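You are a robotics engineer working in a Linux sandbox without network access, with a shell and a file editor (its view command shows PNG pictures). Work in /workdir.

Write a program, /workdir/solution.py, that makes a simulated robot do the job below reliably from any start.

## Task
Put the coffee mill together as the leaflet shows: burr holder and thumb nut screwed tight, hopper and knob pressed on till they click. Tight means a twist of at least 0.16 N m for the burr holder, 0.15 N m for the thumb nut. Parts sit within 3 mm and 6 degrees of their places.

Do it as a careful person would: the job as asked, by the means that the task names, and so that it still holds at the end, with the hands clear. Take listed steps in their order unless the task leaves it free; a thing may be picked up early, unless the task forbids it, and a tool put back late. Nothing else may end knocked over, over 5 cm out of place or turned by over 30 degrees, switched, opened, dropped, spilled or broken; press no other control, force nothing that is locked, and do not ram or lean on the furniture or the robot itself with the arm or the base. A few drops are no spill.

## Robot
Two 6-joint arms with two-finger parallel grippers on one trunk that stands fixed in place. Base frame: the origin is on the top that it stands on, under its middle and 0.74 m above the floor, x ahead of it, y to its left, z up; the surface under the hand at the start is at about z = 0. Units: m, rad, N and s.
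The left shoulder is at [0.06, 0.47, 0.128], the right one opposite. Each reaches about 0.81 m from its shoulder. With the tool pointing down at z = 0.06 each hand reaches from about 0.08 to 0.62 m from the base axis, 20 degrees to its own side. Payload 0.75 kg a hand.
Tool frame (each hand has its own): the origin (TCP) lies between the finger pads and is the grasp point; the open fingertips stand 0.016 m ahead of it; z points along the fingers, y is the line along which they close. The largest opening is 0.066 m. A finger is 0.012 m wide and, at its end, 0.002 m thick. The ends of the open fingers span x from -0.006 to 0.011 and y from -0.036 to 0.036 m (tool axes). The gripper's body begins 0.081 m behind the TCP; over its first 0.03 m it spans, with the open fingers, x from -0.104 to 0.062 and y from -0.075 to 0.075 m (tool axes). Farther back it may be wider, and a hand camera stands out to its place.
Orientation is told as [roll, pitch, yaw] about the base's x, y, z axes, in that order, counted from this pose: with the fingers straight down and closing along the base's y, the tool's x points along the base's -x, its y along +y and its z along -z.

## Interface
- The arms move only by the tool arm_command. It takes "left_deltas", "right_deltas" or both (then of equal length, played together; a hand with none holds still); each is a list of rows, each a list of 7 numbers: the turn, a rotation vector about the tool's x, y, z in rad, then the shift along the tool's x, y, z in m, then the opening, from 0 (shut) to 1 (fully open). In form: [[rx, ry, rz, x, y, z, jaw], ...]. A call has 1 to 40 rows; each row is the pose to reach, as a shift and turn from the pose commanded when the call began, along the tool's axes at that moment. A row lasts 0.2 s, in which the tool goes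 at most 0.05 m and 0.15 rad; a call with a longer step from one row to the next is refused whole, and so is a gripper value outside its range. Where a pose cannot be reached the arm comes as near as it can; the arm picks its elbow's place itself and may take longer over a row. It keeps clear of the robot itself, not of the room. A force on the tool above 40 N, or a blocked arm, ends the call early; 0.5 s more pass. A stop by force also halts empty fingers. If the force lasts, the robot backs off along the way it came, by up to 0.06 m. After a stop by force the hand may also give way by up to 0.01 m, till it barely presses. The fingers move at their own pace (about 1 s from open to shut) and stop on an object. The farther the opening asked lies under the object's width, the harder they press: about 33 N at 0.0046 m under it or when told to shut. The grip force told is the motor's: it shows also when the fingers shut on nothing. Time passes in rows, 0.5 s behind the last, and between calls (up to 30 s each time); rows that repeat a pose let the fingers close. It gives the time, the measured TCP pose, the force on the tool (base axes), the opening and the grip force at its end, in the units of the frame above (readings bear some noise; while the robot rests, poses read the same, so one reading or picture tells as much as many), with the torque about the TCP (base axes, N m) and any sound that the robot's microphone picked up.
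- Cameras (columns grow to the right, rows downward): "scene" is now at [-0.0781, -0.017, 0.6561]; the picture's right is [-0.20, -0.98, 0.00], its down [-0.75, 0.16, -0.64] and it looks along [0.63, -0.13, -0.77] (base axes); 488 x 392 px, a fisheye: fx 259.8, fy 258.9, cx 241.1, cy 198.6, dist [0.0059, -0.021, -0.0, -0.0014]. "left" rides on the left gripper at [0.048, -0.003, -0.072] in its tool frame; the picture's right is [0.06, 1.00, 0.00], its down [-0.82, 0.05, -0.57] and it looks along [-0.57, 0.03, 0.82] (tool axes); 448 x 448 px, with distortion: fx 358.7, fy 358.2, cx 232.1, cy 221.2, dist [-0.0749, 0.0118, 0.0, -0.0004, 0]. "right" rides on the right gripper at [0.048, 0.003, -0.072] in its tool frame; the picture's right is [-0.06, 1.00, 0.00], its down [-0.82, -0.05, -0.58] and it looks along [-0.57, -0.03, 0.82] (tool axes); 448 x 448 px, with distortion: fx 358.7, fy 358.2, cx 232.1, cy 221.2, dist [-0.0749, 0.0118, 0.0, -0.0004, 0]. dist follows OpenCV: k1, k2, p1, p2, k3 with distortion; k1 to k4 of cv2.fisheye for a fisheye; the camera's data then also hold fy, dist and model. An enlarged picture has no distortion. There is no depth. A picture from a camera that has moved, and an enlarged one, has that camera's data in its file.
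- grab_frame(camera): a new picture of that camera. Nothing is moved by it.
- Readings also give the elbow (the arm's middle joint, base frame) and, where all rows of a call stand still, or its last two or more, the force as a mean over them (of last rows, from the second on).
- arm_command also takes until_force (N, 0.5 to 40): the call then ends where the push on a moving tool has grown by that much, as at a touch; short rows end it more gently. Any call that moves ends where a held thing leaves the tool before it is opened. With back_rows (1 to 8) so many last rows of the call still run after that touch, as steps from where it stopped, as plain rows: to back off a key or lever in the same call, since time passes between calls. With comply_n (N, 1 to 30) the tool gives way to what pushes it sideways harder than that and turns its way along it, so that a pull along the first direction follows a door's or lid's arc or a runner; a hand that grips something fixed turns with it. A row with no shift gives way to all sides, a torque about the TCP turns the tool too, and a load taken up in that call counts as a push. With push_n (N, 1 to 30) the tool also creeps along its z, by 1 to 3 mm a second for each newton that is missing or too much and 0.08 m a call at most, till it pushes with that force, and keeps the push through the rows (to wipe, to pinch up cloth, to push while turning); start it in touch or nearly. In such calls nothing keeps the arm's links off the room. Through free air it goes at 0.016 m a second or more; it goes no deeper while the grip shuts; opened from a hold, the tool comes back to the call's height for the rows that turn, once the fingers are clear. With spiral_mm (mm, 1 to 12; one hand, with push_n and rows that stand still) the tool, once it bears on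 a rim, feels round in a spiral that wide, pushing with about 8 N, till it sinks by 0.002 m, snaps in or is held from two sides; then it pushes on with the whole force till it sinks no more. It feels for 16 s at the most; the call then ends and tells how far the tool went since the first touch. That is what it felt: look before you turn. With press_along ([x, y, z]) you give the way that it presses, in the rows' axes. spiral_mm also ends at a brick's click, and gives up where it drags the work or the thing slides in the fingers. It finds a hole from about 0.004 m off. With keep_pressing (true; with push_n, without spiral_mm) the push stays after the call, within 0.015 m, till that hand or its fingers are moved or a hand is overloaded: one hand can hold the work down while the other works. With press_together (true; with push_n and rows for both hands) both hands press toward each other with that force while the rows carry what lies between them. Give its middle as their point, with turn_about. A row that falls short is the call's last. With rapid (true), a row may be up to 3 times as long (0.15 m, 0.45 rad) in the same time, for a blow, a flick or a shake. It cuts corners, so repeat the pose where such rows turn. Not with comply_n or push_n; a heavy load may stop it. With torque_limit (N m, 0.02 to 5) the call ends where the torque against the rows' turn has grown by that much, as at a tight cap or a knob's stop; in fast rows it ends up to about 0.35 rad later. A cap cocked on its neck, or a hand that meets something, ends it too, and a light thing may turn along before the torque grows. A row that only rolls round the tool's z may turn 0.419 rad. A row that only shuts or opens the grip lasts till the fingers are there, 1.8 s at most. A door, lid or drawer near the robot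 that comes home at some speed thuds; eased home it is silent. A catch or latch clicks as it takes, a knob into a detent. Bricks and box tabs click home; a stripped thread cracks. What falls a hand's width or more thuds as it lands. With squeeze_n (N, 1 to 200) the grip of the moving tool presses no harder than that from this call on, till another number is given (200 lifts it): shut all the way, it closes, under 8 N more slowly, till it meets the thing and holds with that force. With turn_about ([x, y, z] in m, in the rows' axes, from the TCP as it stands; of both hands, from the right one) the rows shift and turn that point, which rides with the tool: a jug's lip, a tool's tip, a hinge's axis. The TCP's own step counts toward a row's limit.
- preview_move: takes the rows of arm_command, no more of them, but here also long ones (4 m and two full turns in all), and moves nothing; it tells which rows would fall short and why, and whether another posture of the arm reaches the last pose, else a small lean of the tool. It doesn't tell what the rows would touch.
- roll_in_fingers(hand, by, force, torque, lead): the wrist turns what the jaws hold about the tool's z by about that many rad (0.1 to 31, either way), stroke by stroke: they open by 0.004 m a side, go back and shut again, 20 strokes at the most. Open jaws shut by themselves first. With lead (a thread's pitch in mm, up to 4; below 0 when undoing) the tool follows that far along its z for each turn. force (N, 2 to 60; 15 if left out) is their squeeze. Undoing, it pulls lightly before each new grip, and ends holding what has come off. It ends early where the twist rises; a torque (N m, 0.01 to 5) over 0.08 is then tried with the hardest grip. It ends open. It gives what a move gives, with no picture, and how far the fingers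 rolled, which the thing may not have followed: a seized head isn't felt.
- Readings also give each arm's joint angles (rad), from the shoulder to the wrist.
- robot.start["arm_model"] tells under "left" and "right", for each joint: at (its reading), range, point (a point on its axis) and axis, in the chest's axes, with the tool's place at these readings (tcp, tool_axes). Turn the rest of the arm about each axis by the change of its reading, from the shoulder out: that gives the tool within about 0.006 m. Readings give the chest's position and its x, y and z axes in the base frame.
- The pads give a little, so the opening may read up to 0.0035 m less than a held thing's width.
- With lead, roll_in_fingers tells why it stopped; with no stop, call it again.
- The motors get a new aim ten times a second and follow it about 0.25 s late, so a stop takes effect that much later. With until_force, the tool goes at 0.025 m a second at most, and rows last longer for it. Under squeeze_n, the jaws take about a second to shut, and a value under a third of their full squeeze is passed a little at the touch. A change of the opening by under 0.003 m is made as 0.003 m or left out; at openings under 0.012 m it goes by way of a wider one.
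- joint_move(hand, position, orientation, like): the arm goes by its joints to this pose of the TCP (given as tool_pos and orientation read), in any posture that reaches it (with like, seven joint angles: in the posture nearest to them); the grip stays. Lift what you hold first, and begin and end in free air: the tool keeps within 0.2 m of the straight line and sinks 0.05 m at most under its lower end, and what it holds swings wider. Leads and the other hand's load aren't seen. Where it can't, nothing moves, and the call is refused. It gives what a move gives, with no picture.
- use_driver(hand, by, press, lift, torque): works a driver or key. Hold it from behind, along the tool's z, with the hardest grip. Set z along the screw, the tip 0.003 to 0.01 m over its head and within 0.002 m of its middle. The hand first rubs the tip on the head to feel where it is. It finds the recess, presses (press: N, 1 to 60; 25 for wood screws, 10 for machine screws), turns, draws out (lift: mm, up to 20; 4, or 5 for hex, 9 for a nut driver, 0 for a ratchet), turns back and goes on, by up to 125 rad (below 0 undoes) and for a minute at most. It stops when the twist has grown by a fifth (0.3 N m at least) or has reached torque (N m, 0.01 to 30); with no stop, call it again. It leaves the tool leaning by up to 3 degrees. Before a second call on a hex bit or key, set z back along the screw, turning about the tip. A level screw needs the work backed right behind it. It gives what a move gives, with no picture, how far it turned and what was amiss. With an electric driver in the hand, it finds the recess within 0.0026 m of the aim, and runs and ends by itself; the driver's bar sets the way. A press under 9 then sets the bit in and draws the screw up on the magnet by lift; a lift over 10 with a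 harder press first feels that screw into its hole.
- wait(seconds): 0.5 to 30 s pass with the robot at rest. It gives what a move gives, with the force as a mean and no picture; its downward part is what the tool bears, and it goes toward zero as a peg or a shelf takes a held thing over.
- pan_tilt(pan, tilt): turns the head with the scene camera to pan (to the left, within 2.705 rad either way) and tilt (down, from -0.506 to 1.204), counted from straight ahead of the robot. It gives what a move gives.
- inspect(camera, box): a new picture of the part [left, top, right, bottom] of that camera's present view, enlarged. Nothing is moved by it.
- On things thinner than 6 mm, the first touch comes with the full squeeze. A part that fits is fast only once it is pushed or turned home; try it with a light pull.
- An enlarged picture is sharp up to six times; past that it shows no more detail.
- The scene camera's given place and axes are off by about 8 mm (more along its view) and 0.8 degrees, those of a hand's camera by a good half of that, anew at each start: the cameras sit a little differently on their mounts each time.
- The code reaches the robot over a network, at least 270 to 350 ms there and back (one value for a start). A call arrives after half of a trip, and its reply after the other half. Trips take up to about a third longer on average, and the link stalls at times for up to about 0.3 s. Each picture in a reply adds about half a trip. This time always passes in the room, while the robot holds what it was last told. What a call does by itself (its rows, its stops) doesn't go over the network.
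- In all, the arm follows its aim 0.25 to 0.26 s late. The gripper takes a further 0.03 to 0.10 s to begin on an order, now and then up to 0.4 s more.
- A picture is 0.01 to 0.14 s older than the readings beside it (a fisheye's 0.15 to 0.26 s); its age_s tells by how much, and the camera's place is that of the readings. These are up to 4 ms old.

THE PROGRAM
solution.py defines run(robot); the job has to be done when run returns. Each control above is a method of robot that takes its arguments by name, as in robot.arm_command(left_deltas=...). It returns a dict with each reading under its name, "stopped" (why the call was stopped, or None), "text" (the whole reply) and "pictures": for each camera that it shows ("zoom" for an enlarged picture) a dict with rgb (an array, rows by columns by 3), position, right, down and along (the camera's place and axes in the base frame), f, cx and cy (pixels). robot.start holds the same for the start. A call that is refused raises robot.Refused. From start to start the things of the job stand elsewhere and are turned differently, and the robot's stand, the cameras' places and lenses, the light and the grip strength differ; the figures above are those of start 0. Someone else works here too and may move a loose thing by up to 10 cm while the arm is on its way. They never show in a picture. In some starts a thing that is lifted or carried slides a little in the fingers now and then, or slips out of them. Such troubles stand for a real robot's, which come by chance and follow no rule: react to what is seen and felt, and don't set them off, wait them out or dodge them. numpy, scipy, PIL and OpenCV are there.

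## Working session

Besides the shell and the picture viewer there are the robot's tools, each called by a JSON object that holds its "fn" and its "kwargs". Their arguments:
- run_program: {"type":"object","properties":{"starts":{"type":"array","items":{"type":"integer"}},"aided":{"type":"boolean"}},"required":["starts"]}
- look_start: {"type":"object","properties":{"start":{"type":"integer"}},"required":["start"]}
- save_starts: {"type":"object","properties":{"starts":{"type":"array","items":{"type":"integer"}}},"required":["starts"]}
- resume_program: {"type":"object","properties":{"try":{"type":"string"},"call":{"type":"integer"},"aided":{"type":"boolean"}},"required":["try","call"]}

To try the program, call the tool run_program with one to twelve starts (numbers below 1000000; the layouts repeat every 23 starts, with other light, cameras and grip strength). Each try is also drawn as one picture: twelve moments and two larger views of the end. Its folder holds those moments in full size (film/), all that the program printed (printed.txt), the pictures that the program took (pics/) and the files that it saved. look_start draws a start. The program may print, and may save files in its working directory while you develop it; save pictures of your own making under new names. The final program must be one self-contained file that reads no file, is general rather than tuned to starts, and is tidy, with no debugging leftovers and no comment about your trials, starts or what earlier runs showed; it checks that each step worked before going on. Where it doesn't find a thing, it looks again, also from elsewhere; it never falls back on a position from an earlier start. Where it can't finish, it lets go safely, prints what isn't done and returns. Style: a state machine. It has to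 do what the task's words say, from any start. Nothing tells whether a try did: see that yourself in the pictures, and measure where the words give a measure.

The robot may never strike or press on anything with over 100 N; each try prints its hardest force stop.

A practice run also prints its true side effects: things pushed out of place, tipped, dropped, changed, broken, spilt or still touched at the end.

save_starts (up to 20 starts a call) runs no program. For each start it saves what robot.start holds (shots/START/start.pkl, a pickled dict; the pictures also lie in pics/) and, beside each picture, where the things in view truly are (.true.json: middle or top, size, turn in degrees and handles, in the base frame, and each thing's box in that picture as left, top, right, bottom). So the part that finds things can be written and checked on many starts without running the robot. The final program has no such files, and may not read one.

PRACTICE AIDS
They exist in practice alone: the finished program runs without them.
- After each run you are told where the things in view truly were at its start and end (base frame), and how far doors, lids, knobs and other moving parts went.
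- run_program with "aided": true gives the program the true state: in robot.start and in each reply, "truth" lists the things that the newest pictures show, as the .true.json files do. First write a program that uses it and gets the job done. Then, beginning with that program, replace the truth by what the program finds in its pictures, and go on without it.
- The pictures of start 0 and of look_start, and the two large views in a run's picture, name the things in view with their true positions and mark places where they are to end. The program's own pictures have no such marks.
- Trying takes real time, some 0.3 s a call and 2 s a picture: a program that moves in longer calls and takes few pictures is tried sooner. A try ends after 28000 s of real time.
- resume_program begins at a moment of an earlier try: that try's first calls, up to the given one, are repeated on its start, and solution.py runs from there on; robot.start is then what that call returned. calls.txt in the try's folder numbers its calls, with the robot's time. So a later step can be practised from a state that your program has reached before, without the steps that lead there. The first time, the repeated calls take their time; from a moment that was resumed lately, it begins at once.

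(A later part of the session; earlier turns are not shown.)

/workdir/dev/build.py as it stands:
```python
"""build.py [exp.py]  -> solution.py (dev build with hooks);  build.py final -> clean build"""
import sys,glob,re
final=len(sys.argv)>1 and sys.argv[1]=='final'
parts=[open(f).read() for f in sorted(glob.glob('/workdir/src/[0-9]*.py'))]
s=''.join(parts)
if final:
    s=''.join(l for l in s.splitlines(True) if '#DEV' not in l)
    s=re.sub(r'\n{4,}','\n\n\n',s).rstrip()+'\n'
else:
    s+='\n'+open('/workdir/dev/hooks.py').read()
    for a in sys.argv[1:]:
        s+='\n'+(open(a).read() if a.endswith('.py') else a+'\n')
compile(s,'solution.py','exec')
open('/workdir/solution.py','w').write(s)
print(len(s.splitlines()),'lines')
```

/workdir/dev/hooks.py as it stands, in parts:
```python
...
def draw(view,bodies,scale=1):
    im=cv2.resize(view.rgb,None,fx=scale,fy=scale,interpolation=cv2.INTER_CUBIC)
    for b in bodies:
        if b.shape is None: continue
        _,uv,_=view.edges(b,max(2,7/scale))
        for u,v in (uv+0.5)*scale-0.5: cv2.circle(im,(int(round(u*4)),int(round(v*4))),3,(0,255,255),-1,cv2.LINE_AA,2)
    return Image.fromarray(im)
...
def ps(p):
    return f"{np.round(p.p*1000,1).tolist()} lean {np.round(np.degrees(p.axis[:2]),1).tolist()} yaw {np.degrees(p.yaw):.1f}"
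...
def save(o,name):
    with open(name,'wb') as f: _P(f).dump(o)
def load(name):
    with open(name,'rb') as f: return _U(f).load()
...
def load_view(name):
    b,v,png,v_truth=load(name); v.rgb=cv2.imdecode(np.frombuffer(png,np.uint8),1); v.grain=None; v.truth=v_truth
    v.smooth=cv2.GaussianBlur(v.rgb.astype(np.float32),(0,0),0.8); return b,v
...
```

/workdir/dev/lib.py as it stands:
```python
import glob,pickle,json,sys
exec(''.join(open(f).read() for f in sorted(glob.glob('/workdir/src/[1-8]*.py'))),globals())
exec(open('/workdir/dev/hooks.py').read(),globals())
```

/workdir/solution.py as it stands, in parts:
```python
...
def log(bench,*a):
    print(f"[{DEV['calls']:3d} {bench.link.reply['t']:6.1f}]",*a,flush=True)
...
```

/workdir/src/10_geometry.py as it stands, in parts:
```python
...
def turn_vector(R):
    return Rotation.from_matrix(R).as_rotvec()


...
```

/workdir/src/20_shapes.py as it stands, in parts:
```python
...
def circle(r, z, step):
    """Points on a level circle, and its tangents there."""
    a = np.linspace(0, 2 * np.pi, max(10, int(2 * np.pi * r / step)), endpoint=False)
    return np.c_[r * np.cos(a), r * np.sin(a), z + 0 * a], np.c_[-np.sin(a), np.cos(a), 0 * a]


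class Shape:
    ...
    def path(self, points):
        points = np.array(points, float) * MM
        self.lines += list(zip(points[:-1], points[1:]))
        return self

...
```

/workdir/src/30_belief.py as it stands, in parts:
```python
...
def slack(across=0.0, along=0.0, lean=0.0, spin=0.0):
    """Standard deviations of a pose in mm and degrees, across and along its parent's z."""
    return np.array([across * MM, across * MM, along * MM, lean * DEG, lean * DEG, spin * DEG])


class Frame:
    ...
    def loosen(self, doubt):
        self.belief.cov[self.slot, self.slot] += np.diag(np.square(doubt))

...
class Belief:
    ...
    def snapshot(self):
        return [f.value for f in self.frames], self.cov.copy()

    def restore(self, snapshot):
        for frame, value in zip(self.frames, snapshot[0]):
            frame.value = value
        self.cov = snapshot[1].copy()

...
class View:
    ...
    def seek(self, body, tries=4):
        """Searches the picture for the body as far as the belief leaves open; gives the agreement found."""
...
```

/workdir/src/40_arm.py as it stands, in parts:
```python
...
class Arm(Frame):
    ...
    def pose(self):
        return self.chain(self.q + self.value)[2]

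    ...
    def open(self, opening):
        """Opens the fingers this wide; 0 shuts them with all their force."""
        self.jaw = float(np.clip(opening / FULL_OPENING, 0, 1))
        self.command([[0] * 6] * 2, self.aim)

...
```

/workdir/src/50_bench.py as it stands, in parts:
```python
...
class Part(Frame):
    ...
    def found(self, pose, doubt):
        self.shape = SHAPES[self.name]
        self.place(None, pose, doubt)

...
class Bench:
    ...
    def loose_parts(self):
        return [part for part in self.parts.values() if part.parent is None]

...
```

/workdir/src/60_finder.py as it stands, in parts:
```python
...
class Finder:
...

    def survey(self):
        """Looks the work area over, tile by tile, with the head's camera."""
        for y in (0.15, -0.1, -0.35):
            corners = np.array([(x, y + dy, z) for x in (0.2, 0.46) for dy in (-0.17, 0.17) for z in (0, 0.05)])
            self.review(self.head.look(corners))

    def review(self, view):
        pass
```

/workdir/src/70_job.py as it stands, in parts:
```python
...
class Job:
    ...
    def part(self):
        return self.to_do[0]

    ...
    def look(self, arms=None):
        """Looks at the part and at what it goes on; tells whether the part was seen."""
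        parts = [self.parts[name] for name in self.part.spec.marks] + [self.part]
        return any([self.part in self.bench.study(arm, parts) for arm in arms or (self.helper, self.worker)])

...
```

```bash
            tight = not free and part.seating().p[2] < (part.spec.seat + 1.3) * MM and self.tighten(thread)
            bench.let_go(arm, part.base, thread.opening * MM)
            if tight:
                return bench.withdraw(arm)
            roll, grip = self.grip_for_turning(part, 2 * ROLL_RANGE)
            arm.roll(arm.q[5] - roll)
            bench.shut_on(arm, part, grip)
        raise Trouble(f'the {part.name} does not come tight')

    def tighten(self, thread):
        """Winds the wrist up a little at a time till it holds the twist; tells whether it got there."""
        arm, twists = self.worker, [0.0]
        arm.press(thread.hold)
        for _ in range(int(min(0.4, arm.roll_left(1) + 0.15) / 0.015)):
            arm.roll(0.015 if twists[-1] < thread.twist else 0.002)
            twists.append(arm.twist())
            dev_log(self.bench, 'tighten', dev_force(self.bench, arm), arm.q[5])  #DEV
            if min(twists[-2:]) >= thread.twist:
                print(f'{self.part.name}: tight, {np.mean(twists[-2:]):.2f} N m at the wrist')
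                return True
        return False

    def press_hopper(self):
        """Presses on the hopper's rim with the fingertips, harder and harder, till it clicks."""
        arm, part = self.worker, self.part

        def on_rim(clear):
            return hand_pose(part.pose().world((part.height + clear + TIP) * UP), self.setbacks * 0.7 % np.pi)

        arm.open(52 * MM)
        arm.go(on_rim(4 * MM))
        self.look()
        arm.settle(on_rim(2 * MM))
        arm.go(on_rim(-0.5 * MM), step=0.002, push=0)
        for force in (8, 16, 19, 22, 25, 28, 31, 34):
            if not self.clicked():
                arm.press(force)
                dev_log(self.bench, 'press', force, dev_force(self.bench, arm), self.link.heard)  #DEV
        arm.press(0)
        self.bench.withdraw(arm)
        if not self.clicked():
            raise Trouble('the hopper has not clicked')

    def clicked(self):
        return 'snap' in self.link.heard or 'click' in self.link.heard

    def reach_crank(self, pose_at, opening, parts):
        """Brings the helper's level fingers to the crank's end; pose_at gives their pose so far short of it."""
        arm = self.helper
        arm.jaw = opening / FULL_OPENING
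        self.bench.move(arm, pose_at(0.06))
        for short in (0.04, 0.032):
            if self.parts['crank'] not in self.bench.study(arm, parts):
                raise Trouble(f'the {arm.side} camera does not show the crank')
            arm.go(pose_at(short))
        arm.go(pose_at(0), step=0.008)
        self.bench.study(arm, parts)
        arm.settle(pose_at(0), 1 * MM)
        dev_miss(self.bench, arm, pose_at(0), 'level')  #DEV

    def screw_nut(self):
        """The helper's fingers stand on both sides of the crank's end, so that the spindle cannot turn along."""
        crank = self.parts['crank']

        def beside_disc(short):
            out = crank.pose().yaw
            return level_pose(crank.pose().world(PIN + 8 * MM * UP) + short * level(out), out + np.pi, 0)

        self.reach_crank(beside_disc, 36 * MM, [self.parts['hopper'], crank])
        self.screw()
        self.helper.open(FULL_OPENING)
        self.bench.withdraw(self.helper)
        crank.loosen(slack(0, 0.5, 3))
        self.bench.watch(self.helper)

    def pinch_knob(self):
        """The helper squeezes knob and crank together between its fingers, which puts no load on the mill."""
        crank, knob, arm = self.parts['crank'], self.part, self.helper

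        def round_knob(short):
            out = crank.pose().yaw + arm.sign * np.pi / 2
            middle = crank.pose().world(PIN + (knob.spec.seat * MM + knob.height + 1 * MM) / 2 * UP)
            return level_pose(middle + (short + 5 * MM) * level(out), out + np.pi, -arm.sign * np.pi / 2)

        self.bench.rest(self.worker)
        self.reach_crank(round_knob, FULL_OPENING, [crank, knob])
        arm.open(0)
        dev_log(self.bench, 'pinch', arm.width, self.link.heard)  #DEV
        arm.open(FULL_OPENING)
        self.bench.withdraw(arm)
        knob.loosen(slack(0.3, 2, 1))
        self.bench.watch(self.worker)
        if not self.clicked():
            raise Trouble('the knob has not clicked')


def run(robot):
    Job(robot).run()
E
cat > dev/hooks.py <<'E'
from PIL import Image
import pickle, time, os, glob, traceback
np.set_printoptions(precision=2,suppress=True,linewidth=200)
NAMES={'coffee mill jar':'jar','burr holder':'holder','mill spindle':'spindle','ring burr':'ring','mill hopper':'hopper','mill crank':'crank','thumb nut':'nut','crank knob':'knob'}
def truth_pose(t):
    p=np.array([*t['centre'][:2],t['foot_top_z'][0]]); R=about_z(t['yaw']*DEG)
    if t['name']=='mill crank': p=p-R[:,0]*0.0404
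    return Pose(R,p)
def draw(view,bodies,scale=1):
    im=cv2.resize(view.rgb,None,fx=scale,fy=scale,interpolation=cv2.INTER_CUBIC)
    for b in bodies:
        if b.shape is None: continue
        _,uv,_=view.edges(b,max(2,7/scale))
        for u,v in (uv+0.5)*scale-0.5: cv2.circle(im,(int(round(u*4)),int(round(v*4))),3,(0,255,255),-1,cv2.LINE_AA,2)
    return Image.fromarray(im)
DEV=dict(calls=0,views=0,scores=[],truth={},seen={})
def dev_log(bench,*a):
    with open('log.txt','a') as f: print(f"[{DEV['calls']:3d} {bench.link.reply['t']:6.1f}]",*a,file=f)
def ps(p):
    return f"{np.round(p.p*1000,1).tolist()} lean {np.round(np.degrees(p.axis[:2]),1).tolist()} yaw {np.degrees(p.yaw):.1f}"
class _P(pickle.Pickler):
    def persistent_id(self,o):
        if isinstance(o,type) and o.__name__ in globals() and globals()[o.__name__] is o: return ('c',o.__name__)
        if isinstance(o,State): return ('e',o.name)
        if o is DEV.get('robot') and o is not None: return ('r',)
        if isinstance(o,Spec): return ('p',[n for n,s in SPECS.items() if s is o][0])
        if isinstance(o,np.ndarray) and o.ndim==3 and o.size>100000: return ('n',)
        if isinstance(o,np.ndarray) and o.ndim==2 and o.size>100000: return ('n',)
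        if isinstance(o,Shape):
            for n,s in SHAPES.items():
                if s is o: return ('s',n)
            return ('h',2*abs(o.lines[0][0][1])+0.00014)
class _U(pickle.Unpickler):
    def persistent_load(self,i):
        k=i[0]
        return globals()[i[1]] if k=='c' else SHAPES[i[1]] if k=='s' else State[i[1]] if k=='e' else SPECS[i[1]] if k=='p' else None if k=='n' else hand_shape(i[1]) if k=='h' else DEV.get('robot')
def save(o,name):
    with open(name,'wb') as f: _P(f).dump(o)
def load(name):
    with open(name,'rb') as f: return _U(f).load()
def dev_score(part,score): DEV['scores'].append(f"{getattr(part,'name','hand')}:{score:.2f}")
def dev_view(bench,view,bodies):
    DEV['views']+=1
    tag=f"v{DEV['views']:03d}_{view.camera.name[0]}_{'-'.join(getattr(b,'name','hand') for b in bodies)}"
    os.makedirs('views',exist_ok=True)
    save((bench,view,cv2.imencode('.png',view.rgb)[1].tobytes(),dict(DEV['seen'])),'views/'+tag+'.pkl')
    dev_log(bench,'   ',tag[:6],' '.join(DEV['scores'])); DEV['scores'].clear()
def load_view(name):
    b,v,png,v_truth=load(name); v.rgb=cv2.imdecode(np.frombuffer(png,np.uint8),1); v.grain=None; v.truth=v_truth
    v.smooth=cv2.GaussianBlur(v.rgb.astype(np.float32),(0,0),0.8); return b,v
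def dev_state(job):
    DEV['robot']=job.link.robot; name=job.to_do[0].name if job.to_do else '-'
    dev_log(job.bench,'STATE',job.state.name,name,job.worker.side,f'cpu {time.process_time():.0f}')
    save((job,{k:DEV[k] for k in('calls','views')}),f"cp_{DEV['calls']:04d}_{job.state.name}_{name}.pkl")
    if DEV.get('stop') and DEV['stop'](job): job.state=State.END; raise StopIteration
def dev_miss(b,arm,g,tag=''):
    t=arm.tool.pose(); dev_log(b,'miss',tag,arm.side,(t.p-g.p)*1000,np.degrees(turn_vector(t.R@g.R.T)),dev_force(b,arm))
def dev_force(b,arm):
    r=b.link.reply; s=arm.side
    return f"F {np.round(r.get(s+'_mean force',r[s+'_wrist_force']),1).tolist()} T {r[s+'_wrist_torque']}"
_call=Link.call
def _counted(self,name,**kw):
    DEV['calls']+=1
    r=_call(self,name,**kw)
    if r.get('truth') and r.get('pictures'):
        DEV['seen']={NAMES[t['name']]:t for t in r['truth'] if t['name'] in NAMES}; DEV['truth'].update(DEV['seen'])
    with open('replies.txt','a') as f: f.write(f"--- {DEV['calls']} {name} { {k:(v if 'deltas' not in k else len(v)) for k,v in kw.items()} }\n{r['text']}\n")
    if r.get('stopped') or r.get('heard'):
        with open('log.txt','a') as f: print(f"[{DEV['calls']:3d}] stopped:",r.get('stopped'),'heard:',r.get('heard'),file=f)
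    return r
Link.call=_counted
def resume(robot,run,call,state=''):
    DEV['robot']=robot
    job,d=load(sorted(glob.glob(f'/workdir/runs/{run}*/cp_{call:04d}_{state}*.pkl'),key=os.path.getmtime)[-1]); DEV.update(d)
    job.link.robot=robot
    return job
def run(robot):
    DEV['robot']=robot
    try: (resume(robot,*DEV['resume']) if 'resume' in DEV else Job(robot)).run()
    except StopIteration: pass
E
cat > dev/aided.py <<'E'
def _review(self,view):
    b=self.bench; rng=np.random.default_rng(DEV['calls'])
    for part in b.loose_parts():
        t=DEV['seen'].get(part.name)
        if t is None:
            if part.shape is not None and len(view.edges(part)[0])>40 and view.camera is not self.head and not b.confirm(view,part): part.forget()
            continue
        tp=truth_pose(t)
        if part.shape is None or np.linalg.norm(tp.p-part.pose().p)>0.015:
            dev_log(b,'AIDED found',part.name,t)
            part.found(tp.shifted([*rng.normal(0,.003,2),0]),slack(5,0.2,0.1,4))
        if len(view.edges(part)[0])>20: b.confirm(view,part,(0,))
    dev_view(b,view,b.loose_parts())
Finder.review=_review
E
cat > /tmp/t.py <<'E'
exec(open('/workdir/dev/lib.py').read())
class Rb:
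    class Refused(Exception): pass
rb=Rb(); rb.start=pickle.load(open('/workdir/shots/6/start.pkl','rb'))
job=Job(rb); b=job.bench; L,R=b.arms
b.spot.place(None,Pose(p=(0.16,0,0)),slack())
print('cloud',len(L.tool.shape.cloud),{n:(len(s.cloud),round(s.cloud[:,2].max()*1000,1)) for n,s in SHAPES.items()})
for arm in b.arms:
    m=b.spot.pose().p+0.1*UP
    g=b.looking_pose(arm,m,bearing(m-arm.shoulder),20*DEG,0.27); print(ps(g),arm.angles_for(g))
    g=hand_pose((0.32, 0.3 * arm.sign, 0.25), -0.6 * arm.sign); print('rest',arm.angles_for(g))
    yaw = -50 * DEG * arm.sign
    st = [hand_pose(arm.shoulder * [1, 1, 0] + 0.27 * level(yaw) + 0.22 * UP, yaw, 35 * DEG), level_pose(arm.shoulder * [1, 1, 0] + 0.34 * level(yaw) + 0.2 * UP, yaw, 0)]
    q=[arm.angles_for(s) for s in st]; print(q)
    print([np.round(arm.tool_at(q[0]+(q[1]-q[0])*k/6).p,2).tolist() for k in range(7)])
    out=bearing(arm.shoulder-m)
    for short in (0,0.06): print('disc',arm.angles_for(level_pose(np.array([0.16,0,0.134])+(0.08+short)*level(out),out+np.pi,0)))
    out=arm.sign*np.pi/2
    for short in (0,0.06):
        g=level_pose(np.array([0.24,0,0.154])+(0.005+short)*level(out),out+np.pi,-arm.sign*np.pi/2); print('knob',arm.angles_for(g),'cam side',g.R[:,0])
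    g=hand_pose((0.16,0,0.1),0); q=arm.angles_for(g); print(q,arm.angles_for(g@Pose(about_z(0.3)))-q)
print(L.limits.T)
E
python3 /tmp/t.py
```

```text
cloud 1912 {'jar': (732, np.float64(72.0)), 'holder': (655, np.float64(29.0)), 'spindle': (356, np.float64(83.0)), 'ring': (358, np.float64(22.0)), 'hopper': (639, np.float64(50.0)), 'crank': (410, np.float64(26.0)), 'nut': (120, np.float64(18.0)), 'knob': (171, np.float64(33.0))}
[118.3, 168.8, 160.7] lean [6.9, -32.2] yaw 102.0 [ 1.39 -0.5   2.4  -0.03  0.64  0.05]
rest [ 0.58 -0.16  1.68  0.    1.63 -0.02]
[array([ 0.87, -0.69,  2.3 , -0.  ,  0.91, -0.  ]), array([ 0.87, -0.37,  2.81,  0.  , -0.87, -0.  ])]
[[0.23, 0.26, 0.22], [0.26, 0.24, 0.21], [0.27, 0.22, 0.2], [0.28, 0.2, 0.19], [0.29, 0.2, 0.19], [0.29, 0.2, 0.19], [0.28, 0.21, 0.2]]
disc [ 1.36  0.14  2.66  0.   -1.23 -0.  ]
disc [ 1.36  0.03  2.87  0.   -1.33 -0.  ]
knob [ 0.97  0.3   2.22 -0.7  -1.07  1.96] cam side [-1.  0. -0.]
knob [ 0.85  0.2   2.4  -0.8  -1.17  1.95] cam side [-1.  0. -0.]
[1.36 0.47 1.33 0.   1.34 1.36] [ 0.   0.  -0.  -0.   0.  -0.3]
[117.0, -168.8, 161.2] lean [6.8, 32.0] yaw -102.0 [ 1.4  -0.5   2.39 -0.03  0.64  0.06]
rest [ 0.58 -0.16  1.68 -0.    1.63 -0.02]
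[array([ 0.87, -0.69,  2.3 , -0.  ,  0.91, -0.  ]), array([ 0.87, -0.37,  2.81,  0.  , -0.87, -0.  ])]
[[0.23, -0.26, 0.22], [0.26, -0.24, 0.21], [0.27, -0.22, 0.2], [0.28, -0.2, 0.19], [0.29, -0.2, 0.19], [0.29, -0.2, 0.19], [0.28, -0.21, 0.2]]
disc [ 1.36  0.14  2.66  0.   -1.23 -0.  ]
disc [ 1.36  0.04  2.87  0.   -1.33 -0.  ]
knob [ 0.97  0.3   2.22 -0.7  -1.07  1.96] cam side [-1.  0. -0.]
knob [ 0.85  0.2   2.4  -0.8  -1.17  1.95] cam side [-1.  0. -0.]
[1.36 0.47 1.33 0.   1.34 1.36] [-0.  -0.   0.   0.  -0.   0.3]
[[-2.99 -1.76  0.33 -2.99 -1.77 -2.99]
 [ 2.99  1.16  3.05  2.99  2.14  2.99]]
```

```bash
cd /workdir; python3 - <<'E'
import json,glob
for f in sorted(glob.glob('runs/026*/pics/*zoom.json'))[:6]+sorted(glob.glob('runs/00*/pics/*zoom.json'))[:3]:
    d=json.load(open(f)); print(f[-22:],{k:d[k] for k in d if k in('f','cx','cy','along','camera','model')})
p='src/60_finder.py'; s=open(p).read()
a=s.index("    def survey(self):"); b=s.index("    def review(")
s=s[:a]+'''    def survey(self):
        """Looks the trays over with the head's camera, then the table, tile by tile, till all parts are found."""
        trays = [tray.mean(0) for tray in self.trays()]
        table = [np.array([x, y, 0]) for y in (-0.12, 0.12, -0.36, 0.36) for x in (0.34, 0.14)]
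        for number, middle in enumerate(trays + table):
            if number >= len(trays) and all(part.shape for part in self.bench.loose_parts()):
                break
            self.review(self.head.look(middle + circle(0.14, 0.02, 0.05)[0]))

'''+s[b:]
open(p,'w').write(s)
p='src/70_job.py'; s=open(p).read()
s=s.replace("out + np.pi, -arm.sign * np.pi / 2)","out + np.pi, arm.sign * np.pi / 2)")
open(p,'w').write(s)
E
python3 dev/build.py dev/aided.py "DEV['stop']=lambda j: j.to_do[0].name=='holder'"
```

```text
rt2/pics/551_zoom.json {'along': [0.4176, 0.6858, 0.5962], 'f': 754.0, 'cx': 164.4, 'cy': 304.6}
rt2/pics/557_zoom.json {'along': [-0.4378, -0.3263, -0.8378], 'f': 546.9, 'cx': 223.9, 'cy': 195.3}
rt2/pics/565_zoom.json {'along': [0.5836, -0.0742, -0.8087], 'f': 511.9, 'cx': 213.8, 'cy': 331.7}
rt2/pics/568_zoom.json {'along': [-0.5684, 0.8221, 0.0311], 'f': 591.4, 'cx': 76.0, 'cy': 263.6}
rt2/pics/575_zoom.json {'along': [0.3136, -0.4624, -0.8293], 'f': 1113.2, 'cx': 217.6, 'cy': 523.2}
rt2/pics/577_zoom.json {'along': [0.3152, -0.4659, -0.8268], 'f': 1208.8, 'cx': 212.1, 'cy': 455.3}
rt1/pics/004_zoom.json {'along': [0.7001, -0.3372, -0.6294], 'f': 802.7, 'cx': 247.4, 'cy': 269.3}
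rt1/pics/005_zoom.json {'along': [0.7001, -0.3372, -0.6294], 'f': 1741.6, 'cx': 468.4, 'cy': 464.4}
rt1/pics/006_zoom.json {'along': [0.7001, -0.3372, -0.6294], 'f': 1735.3, 'cx': 7.7, 'cy': 464.1}
1672 lines
```

{"fn": "run_program", "kwargs": {"starts": [6,8], "aided": true}}

```text
start 6: the program crashed; ended at 0 s after 0 calls; force stops 0; side effects: none; picture: runs/027_start6/film.png
truly, at the start (base frame, m): coffee mill jar middle [0.334, -0.191, 0.036], turned 137.0 degrees; mill spindle middle [0.374, -0.401, 0.045], turned 101.0 degrees; ring burr middle [0.363, 0.026, 0.015], turned 93.0 degrees; mill crank middle [0.299, -0.468, 0.017], turned -75.0 degrees; burr holder middle [0.247, -0.01, 0.019], turned 63.0 degrees; mill hopper middle [0.389, -0.489, 0.029], turned 101.0 degrees; thumb nut middle [0.326, -0.053, 0.013], turned 63.0 degrees; crank knob middle [0.285, 0.072, 0.021], turned 63.0 degrees; dish tray middle [0.304, 0.009, 0.006], turned -117.0 degrees; leaflet middle [0.575, -0.32, 0.133], turned -88.0 degrees; dish tray middle [0.34, -0.459, 0.006], turned -79.0 degrees
truly, at the end (base frame, m): coffee mill jar middle [0.334, -0.191, 0.036], turned 137.0 degrees; mill spindle middle [0.374, -0.401, 0.045], turned 101.0 degrees; ring burr middle [0.363, 0.026, 0.015], turned 93.0 degrees; mill crank middle [0.299, -0.468, 0.017], turned -75.0 degrees; burr holder middle [0.247, -0.01, 0.019], turned 63.0 degrees; mill hopper middle [0.389, -0.489, 0.029], turned 101.0 degrees; thumb nut middle [0.326, -0.053, 0.013], turned 63.0 degrees; crank knob middle [0.285, 0.072, 0.021], turned 63.0 degrees; dish tray middle [0.304, 0.009, 0.006], turned -117.0 degrees; leaflet middle [0.575, -0.32, 0.133], turned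 -88.0 degrees; dish tray middle [0.34, -0.459, 0.006], turned -79.0 degrees
Traceback (most recent call last):
  File "solution.py", line 1654, in run
    try: (resume(robot,*DEV['resume']) if 'resume' in DEV else Job(robot)).run()
         ~~~~~~~~~~~~~~~~~~~~~~~~~~~~~~~~~~~~~~~~~~~~~~~~~~~~~~~~~~~~~~~~~~~~~^^
  File "solution.py", line 1194, in run
    self.state = getattr(self, self.state.name.lower())()
                 ~~~~~~~~~~~~~~~~~~~~~~~~~~~~~~~~~~~~~~^^
  File "solution.py", line 1210, in start
    arm.swing(arm.q)
    ~~~~~~~~~^^^^^^^
  File "solution.py", line 781, in swing
    aim = self.chain(q + self.lag(q, 0))[2]
                         ~~~~~~~~^^^^^^
  File "solution.py", line 664, in lag
    _, pivots, pose = self.chain(q)
                      ~~~~~~~~~~^^^
  File "solution.py", line 594, in chain
    for axis, pivot, R in zip(self.axes, self.pivots, turn(self.axes * (q - self.zero)[:, None])):
                                                                        ~~^~~~~~~~~~~
TypeError: unsupported operand type(s) for -: 'NoneType' and 'float'

start 8: the program ran to its end; ended at 222 s after 103 calls; force stops 0; side effects: none; picture: runs/027_start8/film.png
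truly, at the start (base frame, m): coffee mill jar middle [0.37, -0.016, 0.036], turned -16.0 degrees; mill spindle middle [0.38, -0.238, 0.045], turned 98.0 degrees; ring burr middle [0.374, 0.238, 0.015], turned 122.0 degrees; mill crank middle [0.3, -0.3, 0.017], turned -78.0 degrees; burr holder middle [0.29, 0.151, 0.019], turned 92.0 degrees; mill hopper middle [0.389, -0.328, 0.029], turned 98.0 degrees; thumb nut middle [0.38, 0.152, 0.013], turned 92.0 degrees; crank knob middle [0.284, 0.241, 0.021], turned 92.0 degrees; leaflet middle [0.582, -0.155, 0.133], turned -87.0 degrees; dish tray middle [0.33, 0.195, 0.006], turned -88.0 degrees; dish tray middle [0.342, -0.294, 0.006], turned -82.0 degrees; checked tea towel middle [0.309, 0.595, 0.021], its own corners [[0.298, 0.599, 0.001], [0.382, 0.661, 0.001], [0.266, 0.684, 0.001], [0.289, 0.428, 0.001]], 29% lying open
truly, at the end (base frame, m): coffee mill jar middle [0.16, 0.0, 0.036], turned -73.0 degrees; ring burr middle [0.374, 0.238, 0.015], turned 122.0 degrees; mill crank middle [0.3, -0.3, 0.017], turned -78.0 degrees; burr holder middle [0.29, 0.151, 0.019], turned 92.0 degrees; mill hopper middle [0.389, -0.328, 0.029], turned 98.0 degrees; thumb nut middle [0.38, 0.152, 0.013], turned 92.0 degrees; crank knob middle [0.284, 0.241, 0.021], turned 92.0 degrees; dish tray middle [0.33, 0.195, 0.006], turned -88.0 degrees; dish tray middle [0.342, -0.294, 0.006], turned -82.0 degrees; leaflet middle [0.582, -0.155, 0.133], turned -87.0 degrees
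pick: the jar is not under the right hand
pick: the jar is not under the right hand
pick: the jar is not under the right hand
pick: the jar is not under the right hand
pick: the jar is not under the right hand
pick: the jar is not under the right hand
```

```bash
cd /workdir; cat > dev/l <<'E'
#!/bin/bash
# l RUN [grep -v pattern] [width]
cat /workdir/runs/$1*/log.txt | sed 's/  */ /g' | grep -v -E "${2:-zzzz}" | cut -c1-${3:-170}
E
chmod +x dev/l; cat > dev/show.py <<'E'
"""show.py size cols run:view[r] ...   (r = raw)"""
exec(open('/workdir/dev/lib.py').read())
from PIL import ImageDraw
size,cols=int(sys.argv[1]),int(sys.argv[2]); ims=[]
for a in sys.argv[3:]:
    d,a=a.split(':'); d=glob.glob(f'/workdir/runs/{d}')[0] if glob.glob(f'/workdir/runs/{d}') else glob.glob(f'/workdir/runs/{d}*')[0]
    n=int(''.join(c for c in a if c.isdigit())); f=glob.glob(f'{d}/views/v{n:03d}_*.pkl')[0]
    b,v=load_view(f); names=[k for k in os.path.basename(f)[:-4].split('_')[2].split('-') if k]
    bodies=[] if 'r' in a else [v.camera.parent if k=='hand' else b.parts[k] for k in names]
    if 'h' in a: bodies+=[x.tool for x in b.arms]
    v.rgb=(255*(v.rgb/255.)**0.7).astype(np.uint8)
    im=draw(v,bodies,size/v.rgb.shape[1])
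    if v.pose().R[2,1]>0.8: im=im.rotate(180)
    ImageDraw.Draw(im).text((2,2),os.path.basename(d)+' '+os.path.basename(f)[:-4],fill=(255,255,0)); ims.append(im)
out=Image.new('RGB',(size*cols,size*((len(ims)+cols-1)//cols)))
for i,im in enumerate(ims): out.paste(im,(i%cols*size,i//cols*size))
out.save('/tmp/m.png')
E
dev/l 027_start8 'AIDED' | head -120; python3 dev/show.py 400 4 027_start8:2 027_start8:3 027_start8:4 027_start8:13 027_start8:14r 027_start8:14 027_start8:25 027_start8:26
```

```text
[ 0 0.0] STATE START jar left cpu 1
[ 2 2.1] travel left 1 5.0 [320.0, 300.0, 250.0] lean [0.0, 0.0] yaw 145.6
[ 3 5.8] travel right 1 5.0 [320.0, -300.0, 250.0] lean [0.0, 0.0] yaw -145.6
[ 7 12.0] v001_s 
[ 7 12.0] STATE SEARCH jar left cpu 1
[ 8 12.0] v002_s holder:0.86 ring:0.96 nut:0.97 knob:0.71
[ 9 12.0] v003_s spindle:0.80 hopper:0.89 crank:0.75
[ 9 12.0] STATE CALIBRATE jar left cpu 3
[ 10 12.0] v004_l hand:0.99
[ 10 12.0] travel left 1 5.0 [284.6, 236.4, 157.8] lean [-10.4, 10.6] yaw 134.5
[ 12 21.6] v005_l holder:0.89 ring:0.94 knob:0.67 nut:0.93
[ 12 21.6] travel left 1 5.0 [364.1, 275.1, 144.9] lean [2.2, 4.6] yaw 64.5
[ 14 28.9] v006_l holder:0.90 ring:0.95 knob:0.67 nut:0.88
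[ 14 28.9] travel left 1 5.0 [252.0, 156.1, 144.8] lean [-4.6, -2.1] yaw -155.5
[ 16 37.4] v007_l holder:0.83 ring:0.92 knob:0.62 nut:0.95
[ 16 37.4] travel left 1 5.0 [320.0, 300.0, 250.0] lean [0.0, 0.0] yaw 145.6
[ 18 45.1] v008_r hand:1.00
[ 18 45.1] travel right 1 5.0 [296.2, -303.0, 171.3] lean [-12.3, -8.4] yaw -145.7
[ 20 49.7] v009_r hopper:0.96 crank:0.81 spindle:0.96
[ 20 49.7] travel right 1 5.0 [279.9, -211.3, 157.3] lean [-4.1, 3.0] yaw 144.3
[ 22 56.0] v010_r hopper:0.95 crank:0.80 spindle:0.85
[ 22 56.0] travel right 1 5.0 [371.8, -362.0, 157.4] lean [1.2, -4.9] yaw -75.7
[ 24 65.3] v011_r hopper:0.95 crank:0.90 spindle:0.96
[ 24 65.3] travel right 1 5.0 [320.0, -300.0, 250.0] lean [0.0, 0.0] yaw -145.6
[ 25 72.5] STATE PREPARE jar left cpu 12
[ 25 72.5] travel left 1 5.0 [121.8, 162.3, 155.1] lean [6.8, -32.1] yaw 102.0
[ 26 77.2] STATE PICK jar right cpu 12
[ 26 77.2] travel right 1 5.0 [365.8, -18.3, 128.0] lean [0.0, 0.0] yaw -121.0
[ 28 82.1] v012_r jar:0.50 ring:0.89 nut:1.00
[ 30 85.9] v013_r jar:0.40 jar:0.40
[ 30 85.9] TROUBLE the jar is not under the right hand
[ 30 85.9] STATE RECOVER jar right cpu 18
[ 33 95.1] STATE CHECK jar right cpu 18
[ 33 95.1] STATE PREPARE jar right cpu 18
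[ 33 95.1] STATE PICK jar right cpu 18
[ 33 95.1] travel right 1 12.4 [365.8, -18.3, 128.0] lean [0.0, -0.0] yaw -121.0
[ 35 97.0] v014_r jar:0.50 ring:0.90 nut:0.95
[ 37 101.2] v015_r jar:0.44 jar:0.44
[ 37 101.2] TROUBLE the jar is not under the right hand
[ 37 101.2] STATE RECOVER jar right cpu 21
[ 40 108.2] STATE CHECK jar right cpu 21
[ 40 108.2] STATE PREPARE jar right cpu 21
[ 40 108.2] STATE PICK jar right cpu 21
[ 40 108.2] travel right 1 12.4 [365.8, -18.3, 128.0] lean [0.0, -0.0] yaw -121.0
[ 42 110.5] v016_r jar:0.49 ring:0.88 nut:0.98
[ 44 114.2] v017_r jar:0.40 jar:0.39
[ 44 114.2] TROUBLE the jar is not under the right hand
[ 44 114.2] STATE RECOVER jar right cpu 27
[ 47 123.7] STATE CHECK jar right cpu 27
[ 47 123.7] STATE PREPARE jar right cpu 27
[ 47 123.7] STATE PICK jar right cpu 27
[ 47 123.7] travel right 1 11.4 [365.8, -18.3, 128.0] lean [0.0, -0.0] yaw -121.0
[ 49 125.8] v018_r jar:0.50 ring:0.88 nut:0.96
[ 51 129.8] v019_r jar:0.43 jar:0.42
[ 51 129.8] TROUBLE the jar is not under the right hand
[ 51 129.8] STATE RECOVER jar right cpu 31
[ 54 136.6] STATE CHECK jar right cpu 31
[ 54 136.6] STATE PREPARE jar right cpu 31
[ 54 136.6] STATE PICK jar right cpu 31
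[ 54 136.6] travel right 1 14.7 [370.5, -13.0, 128.0] lean [0.0, 0.0] yaw -121.0
[ 56 138.7] v020_r jar:0.56 ring:0.90 nut:1.00
[ 58 142.2] v021_r jar:0.35 jar:0.28
[ 58 142.2] TROUBLE the jar is not under the right hand
[ 58 142.2] STATE RECOVER jar right cpu 33
[ 61 148.9] STATE CHECK jar right cpu 34
[ 61 148.9] STATE PREPARE jar right cpu 34
[ 61 148.9] STATE PICK jar right cpu 34
[ 61 148.9] travel right 1 11.2 [370.6, -11.9, 128.0] lean [-0.0, 0.0] yaw -121.5
[ 63 151.0] v022_r jar:0.63 ring:0.85 nut:0.95
[ 65 154.5] v023_r jar:0.34 jar:0.30
[ 65 154.5] TROUBLE the jar is not under the right hand
[ 65 154.5] STATE RECOVER jar right cpu 36
[ 68 160.8] STATE CHECK jar right cpu 36
[ 68 160.8] STATE PREPARE jar right cpu 36
[ 68 160.8] STATE PICK jar right cpu 36
[ 68 160.8] travel right 1 8.1 [370.7, -12.0, 128.0] lean [-0.0, -0.0] yaw -120.8
[ 70 162.9] v024_r jar:0.63 ring:0.88 nut:1.00
[ 72 166.4] v025_r jar:0.74
[ 74 169.6] v026_r jar:0.74
[ 77 175.9] miss grip right [-0.2 -0.47 -1.23] [-0.09 -0.04 0.21] F [-3.0, -3.2, -1.9] T [0.11, -0.12, 0.02]
[ 78 177.6] width jar 0.0484 28.6
[ 79 177.6] v027_r jar:0.75
[ 79 177.6] STATE INSERT jar right cpu 39
[ 79 177.6] travel right 1 5.0 [160.9, 0.0, 94.0] lean [0.1, -0.1] yaw -179.8
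[ 81 184.4] v028_l jar:0.74
[ 82 184.4] v029_r jar:0.77
[ 84 192.0] v030_l jar:0.81
[ 85 192.0] v031_r jar:0.74
[ 85 192.0] line_up 5 [-0.6, -0.8, 6.8] lean [-0.1, 0.1] yaw -78.0 want 285
[ 87 196.4] v032_l jar:0.75
[ 88 196.4] v033_r jar:0.74
[ 88 196.4] line_up 5 [-0.1, 0.7, 4.8] lean [-0.0, 0.1] yaw -74.7 want 285
[ 90 201.0] v034_l jar:0.73
[ 91 201.0] v035_r jar:0.74
[ 91 201.0] line_up 5 [0.3, 1.4, 5.5] lean [-0.1, -0.1] yaw -75.0 want 285
[ 93 205.1] v036_l jar:0.75
[ 94 205.1] v037_r jar:0.74
[ 94 205.1] line_up 5 [-0.1, -0.6, 3.9] lean [-0.0, 0.2] yaw -75.0 want 285
[ 96 208.9] v038_l jar:0.74
[ 96 208.9] lower 2.2 [-0.9, 0.8, 2.0] lean [0.2, -0.2] yaw -74.9 F [0.0, 1.9, -1.3] T [-0.19, -0.01, 0.0]
[ 98 212.2] v039_l jar:0.75
[ 98 212.2] lower -0.5 [0.2, 0.2, 1.3] lean [0.2, -0.1] yaw -74.2 F [-1.8, -3.9, -3.0] T [0.16, -0.01, -0.01]
[101 219.2] STATE CHECK jar right cpu 51
[102 219.2] v040_l jar:0.70
[103 219.2] v041_r jar:0.78
[103 219.2] SEATING jar True [0.5, 0.4, -2.3] lean [0.2, 0.3] yaw -74.3
[103 219.2] STATE PREPARE holder right cpu 53
```

View /tmp/m.png

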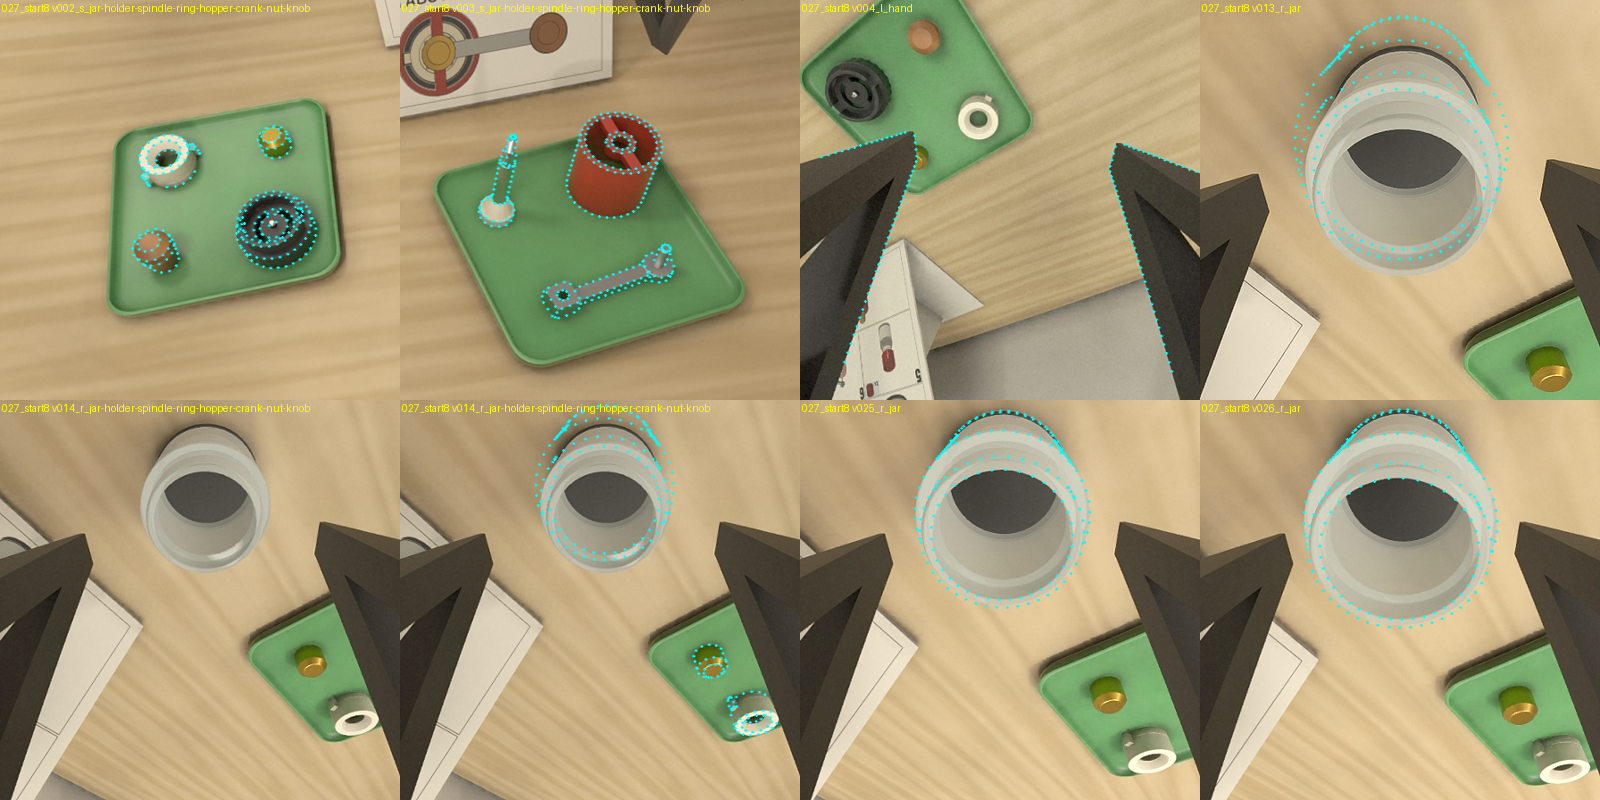

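```bash
cd /workdir; grep AIDED runs/027_start8/log.txt | grep jar | cut -c1-200; cat > /tmp/t.py <<'E'
exec(open('/workdir/dev/lib.py').read())
for n in (11,12,13,26):
    b,v=load_view(glob.glob(f'/workdir/runs/027_start8/views/v{n:03d}*')[0]); j=b.parts['jar']
    print(n,ps(j.pose()),np.sqrt(np.diag(b.belief.cov)[j.slot])*1000,np.degrees(b.arms[1].value),(b.arms[1].camera.value.p-b.arms[1].camera.nominal.p)*1000)
b,v=load_view(glob.glob(f'/workdir/runs/027_start8/views/v012*')[0]); j=b.parts['jar']
s=b.belief.snapshot()
for d in (3,5,10):
    j.loosen(slack(d)); print(d,v.seek(j),ps(j.pose())); b.belief.restore(s)
job,_=load(glob.glob('/workdir/runs/027_start8/cp_0026*')[0]); j=job.parts['jar']; print(j.shape is not None, ps(j.pose()),np.sqrt(np.diag(job.bench.belief.cov)[j.slot])*1000)
E
python3 /tmp/t.py
```

```text
[  8   12.0] AIDED found jar {'name': 'coffee mill jar', 'centre': [0.37, -0.016, 0.036], 'size': [0.06, 0.06, 0.072], 'yaw': -16.0, 'tilt': 0, 'foot_top_z': [0.0, 0.072]}
11 [364.8, -20.0, 0.0] lean [-0.0, -0.0] yaw -16.0 [ 5.05  5.05  0.2   1.75  1.75 73.01] [-0.18  0.07 -0.07  1.62 -0.4   3.06] [-5.59  1.66  2.88]
12 [364.8, -20.0, 0.0] lean [-0.0, 0.0] yaw -16.0 [ 5.05  5.05  0.2   1.75  1.75 73.01] [-0.25  0.01 -0.03  1.65 -0.44  3.13] [-5.59  1.65  2.89]
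13 [364.8, -20.0, 0.0] lean [-0.0, 0.0] yaw -16.0 [ 5.06  5.06  0.2   1.75  1.75 73.53] [-0.25  0.01 -0.03  1.65 -0.44  3.13] [-5.59  1.65  2.89]
26 [369.5, -13.9, -0.1] lean [0.0, 0.1] yaw -13.8 [ 1.34  1.07  0.19  1.49  1.63 42.7 ] [-0.32 -0.28  0.2   1.65 -0.4   3.09] [-5.6   1.68  2.89]
3 0.4748549163341522 [369.5, -14.8, -0.0] lean [0.0, 0.0] yaw -16.0
5 0.4675676226615906 [369.6, -14.8, -0.0] lean [0.0, 0.0] yaw -16.0
10 0.471067875623703 [369.7, -14.7, -0.0] lean [0.0, 0.0] yaw -16.0
True [364.8, -20.0, 0.0] lean [-0.0, -0.0] yaw -16.0 [ 5.05  5.05  0.2   1.75  1.75 73.01]
```

```bash
cd /workdir; cat > /tmp/t.py <<'E'
exec(open('/workdir/dev/lib.py').read())
ims=[]
for n in (12,13,15,21,23,25,26,40,41):
    b,v=load_view(glob.glob(f'/workdir/runs/027_start8/views/v{n:03d}*')[0]); j=b.parts['jar']; tool=v.camera.parent
    s=b.belief.snapshot()
    j.loosen(slack(3)); a=v.seek(j); print(n,round(a,2),ps(j.pose()),'play',tool.value.p*1000,np.degrees(turn_vector(tool.value.R)))
    if n in(12,13,23,40): ims.append(draw(v,[j],1))
    b.belief.restore(s)
    j.loosen(slack(3)); tool.loosen(slack(0,4,1.5,0)); a=v.seek(j); a2=v.seek(j); print('   ',round(a,2),round(a2,2),ps(j.pose()),'play',tool.value.p*1000,np.degrees(turn_vector(tool.value.R)))
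    if n in(12,13,23,40): ims.append(draw(v,[j],1))
out=Image.new('RGB',(448*4,448*2))
for i,im in enumerate(ims): out.paste(im,(i//2*448,i%2*448))
out.save('/tmp/m.png')
E
python3 /tmp/t.py
```

```text
12 0.47 [369.5, -14.8, -0.0] lean [0.0, 0.0] yaw -16.0 play [ 0.12 -0.05 -0.24] [-0.06 -0.07  0.13]
    0.81 0.81 [369.8, -11.3, -0.0] lean [0.0, 0.0] yaw -16.0 play [ 0.17 -0.06 -3.5 ] [-0.17 -0.64  0.13]
13 0.4 [369.4, -14.7, -0.0] lean [0.0, -0.0] yaw -16.0 play [ 0.13 -0.03 -0.29] [ 0.06 -0.05  0.1 ]
    0.55 0.55 [370.0, -10.9, -0.0] lean [0.0, 0.0] yaw -16.4 play [ 0.18 -0.05 -3.28] [-0.25 -1.24  0.1 ]
15 0.44 [369.5, -14.9, 0.0] lean [0.0, 0.0] yaw -16.0 play [ 0.09 -0.05 -0.04] [ 0.01 -0.15  0.11]
    0.71 0.72 [369.8, -12.0, -0.0] lean [0.0, 0.0] yaw -16.1 play [ 0.13 -0.07 -2.33] [-0.04 -0.74  0.12]
21 0.28 [368.7, -13.9, 0.0] lean [-0.0, -0.0] yaw -12.9 play [ 0.57 -0.42 -0.95] [-0.08  0.03  0.09]
    0.77 0.77 [369.6, -12.7, 0.0] lean [-0.0, -0.1] yaw -16.4 play [ 0.56 -0.41 -2.9 ] [-0.08 -0.61  0.08]
23 0.32 [369.2, -13.7, -0.0] lean [0.0, 0.0] yaw -19.8 play [ 0.52 -0.32 -1.07] [ 0.1  -0.11  0.01]
    0.77 0.77 [369.7, -12.7, -0.0] lean [0.0, -0.0] yaw -15.8 play [ 0.51 -0.31 -2.66] [-0.12 -0.56  0.03]
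25 0.75 [369.7, -13.8, -0.1] lean [0.0, 0.1] yaw -13.6 play [ 0.8  -0.24 -1.71] [ 0.02 -0.25  0.01]
    0.77 0.77 [369.7, -13.5, -0.1] lean [0.0, 0.0] yaw -13.0 play [ 0.75 -0.22 -1.97] [-0.19 -0.49  0.01]
26 0.74 [369.5, -13.9, -0.1] lean [0.0, 0.1] yaw -14.0 play [ 0.61 -0.31 -2.22] [ 0.   -0.31  0.01]
    0.74 0.74 [369.5, -13.8, -0.1] lean [0.0, 0.1] yaw -13.8 play [ 0.6  -0.31 -2.35] [-0.07 -0.41  0.01]
40 0.71 [160.5, 0.4, -2.6] lean [0.3, 0.2] yaw -74.2 play [-0.2  -0.11 -1.75] [ 0.2 -0.3 -0.1]
    0.78 0.78 [160.8, -1.1, -2.5] lean [0.3, 0.2] yaw -74.2 play [-0.21 -0.11 -0.99] [ 0.22 -0.66 -0.09]
41 0.79 [160.6, 0.4, -2.2] lean [0.2, 0.3] yaw -74.3 play [-0.03 -0.07 -0.43] [-0.02 -0.15  0.01]
    0.78 0.78 [160.5, 0.4, -2.3] lean [0.2, 0.3] yaw -74.3 play [-0.03 -0.07 -0.39] [-0.02 -0.12  0.01]
```

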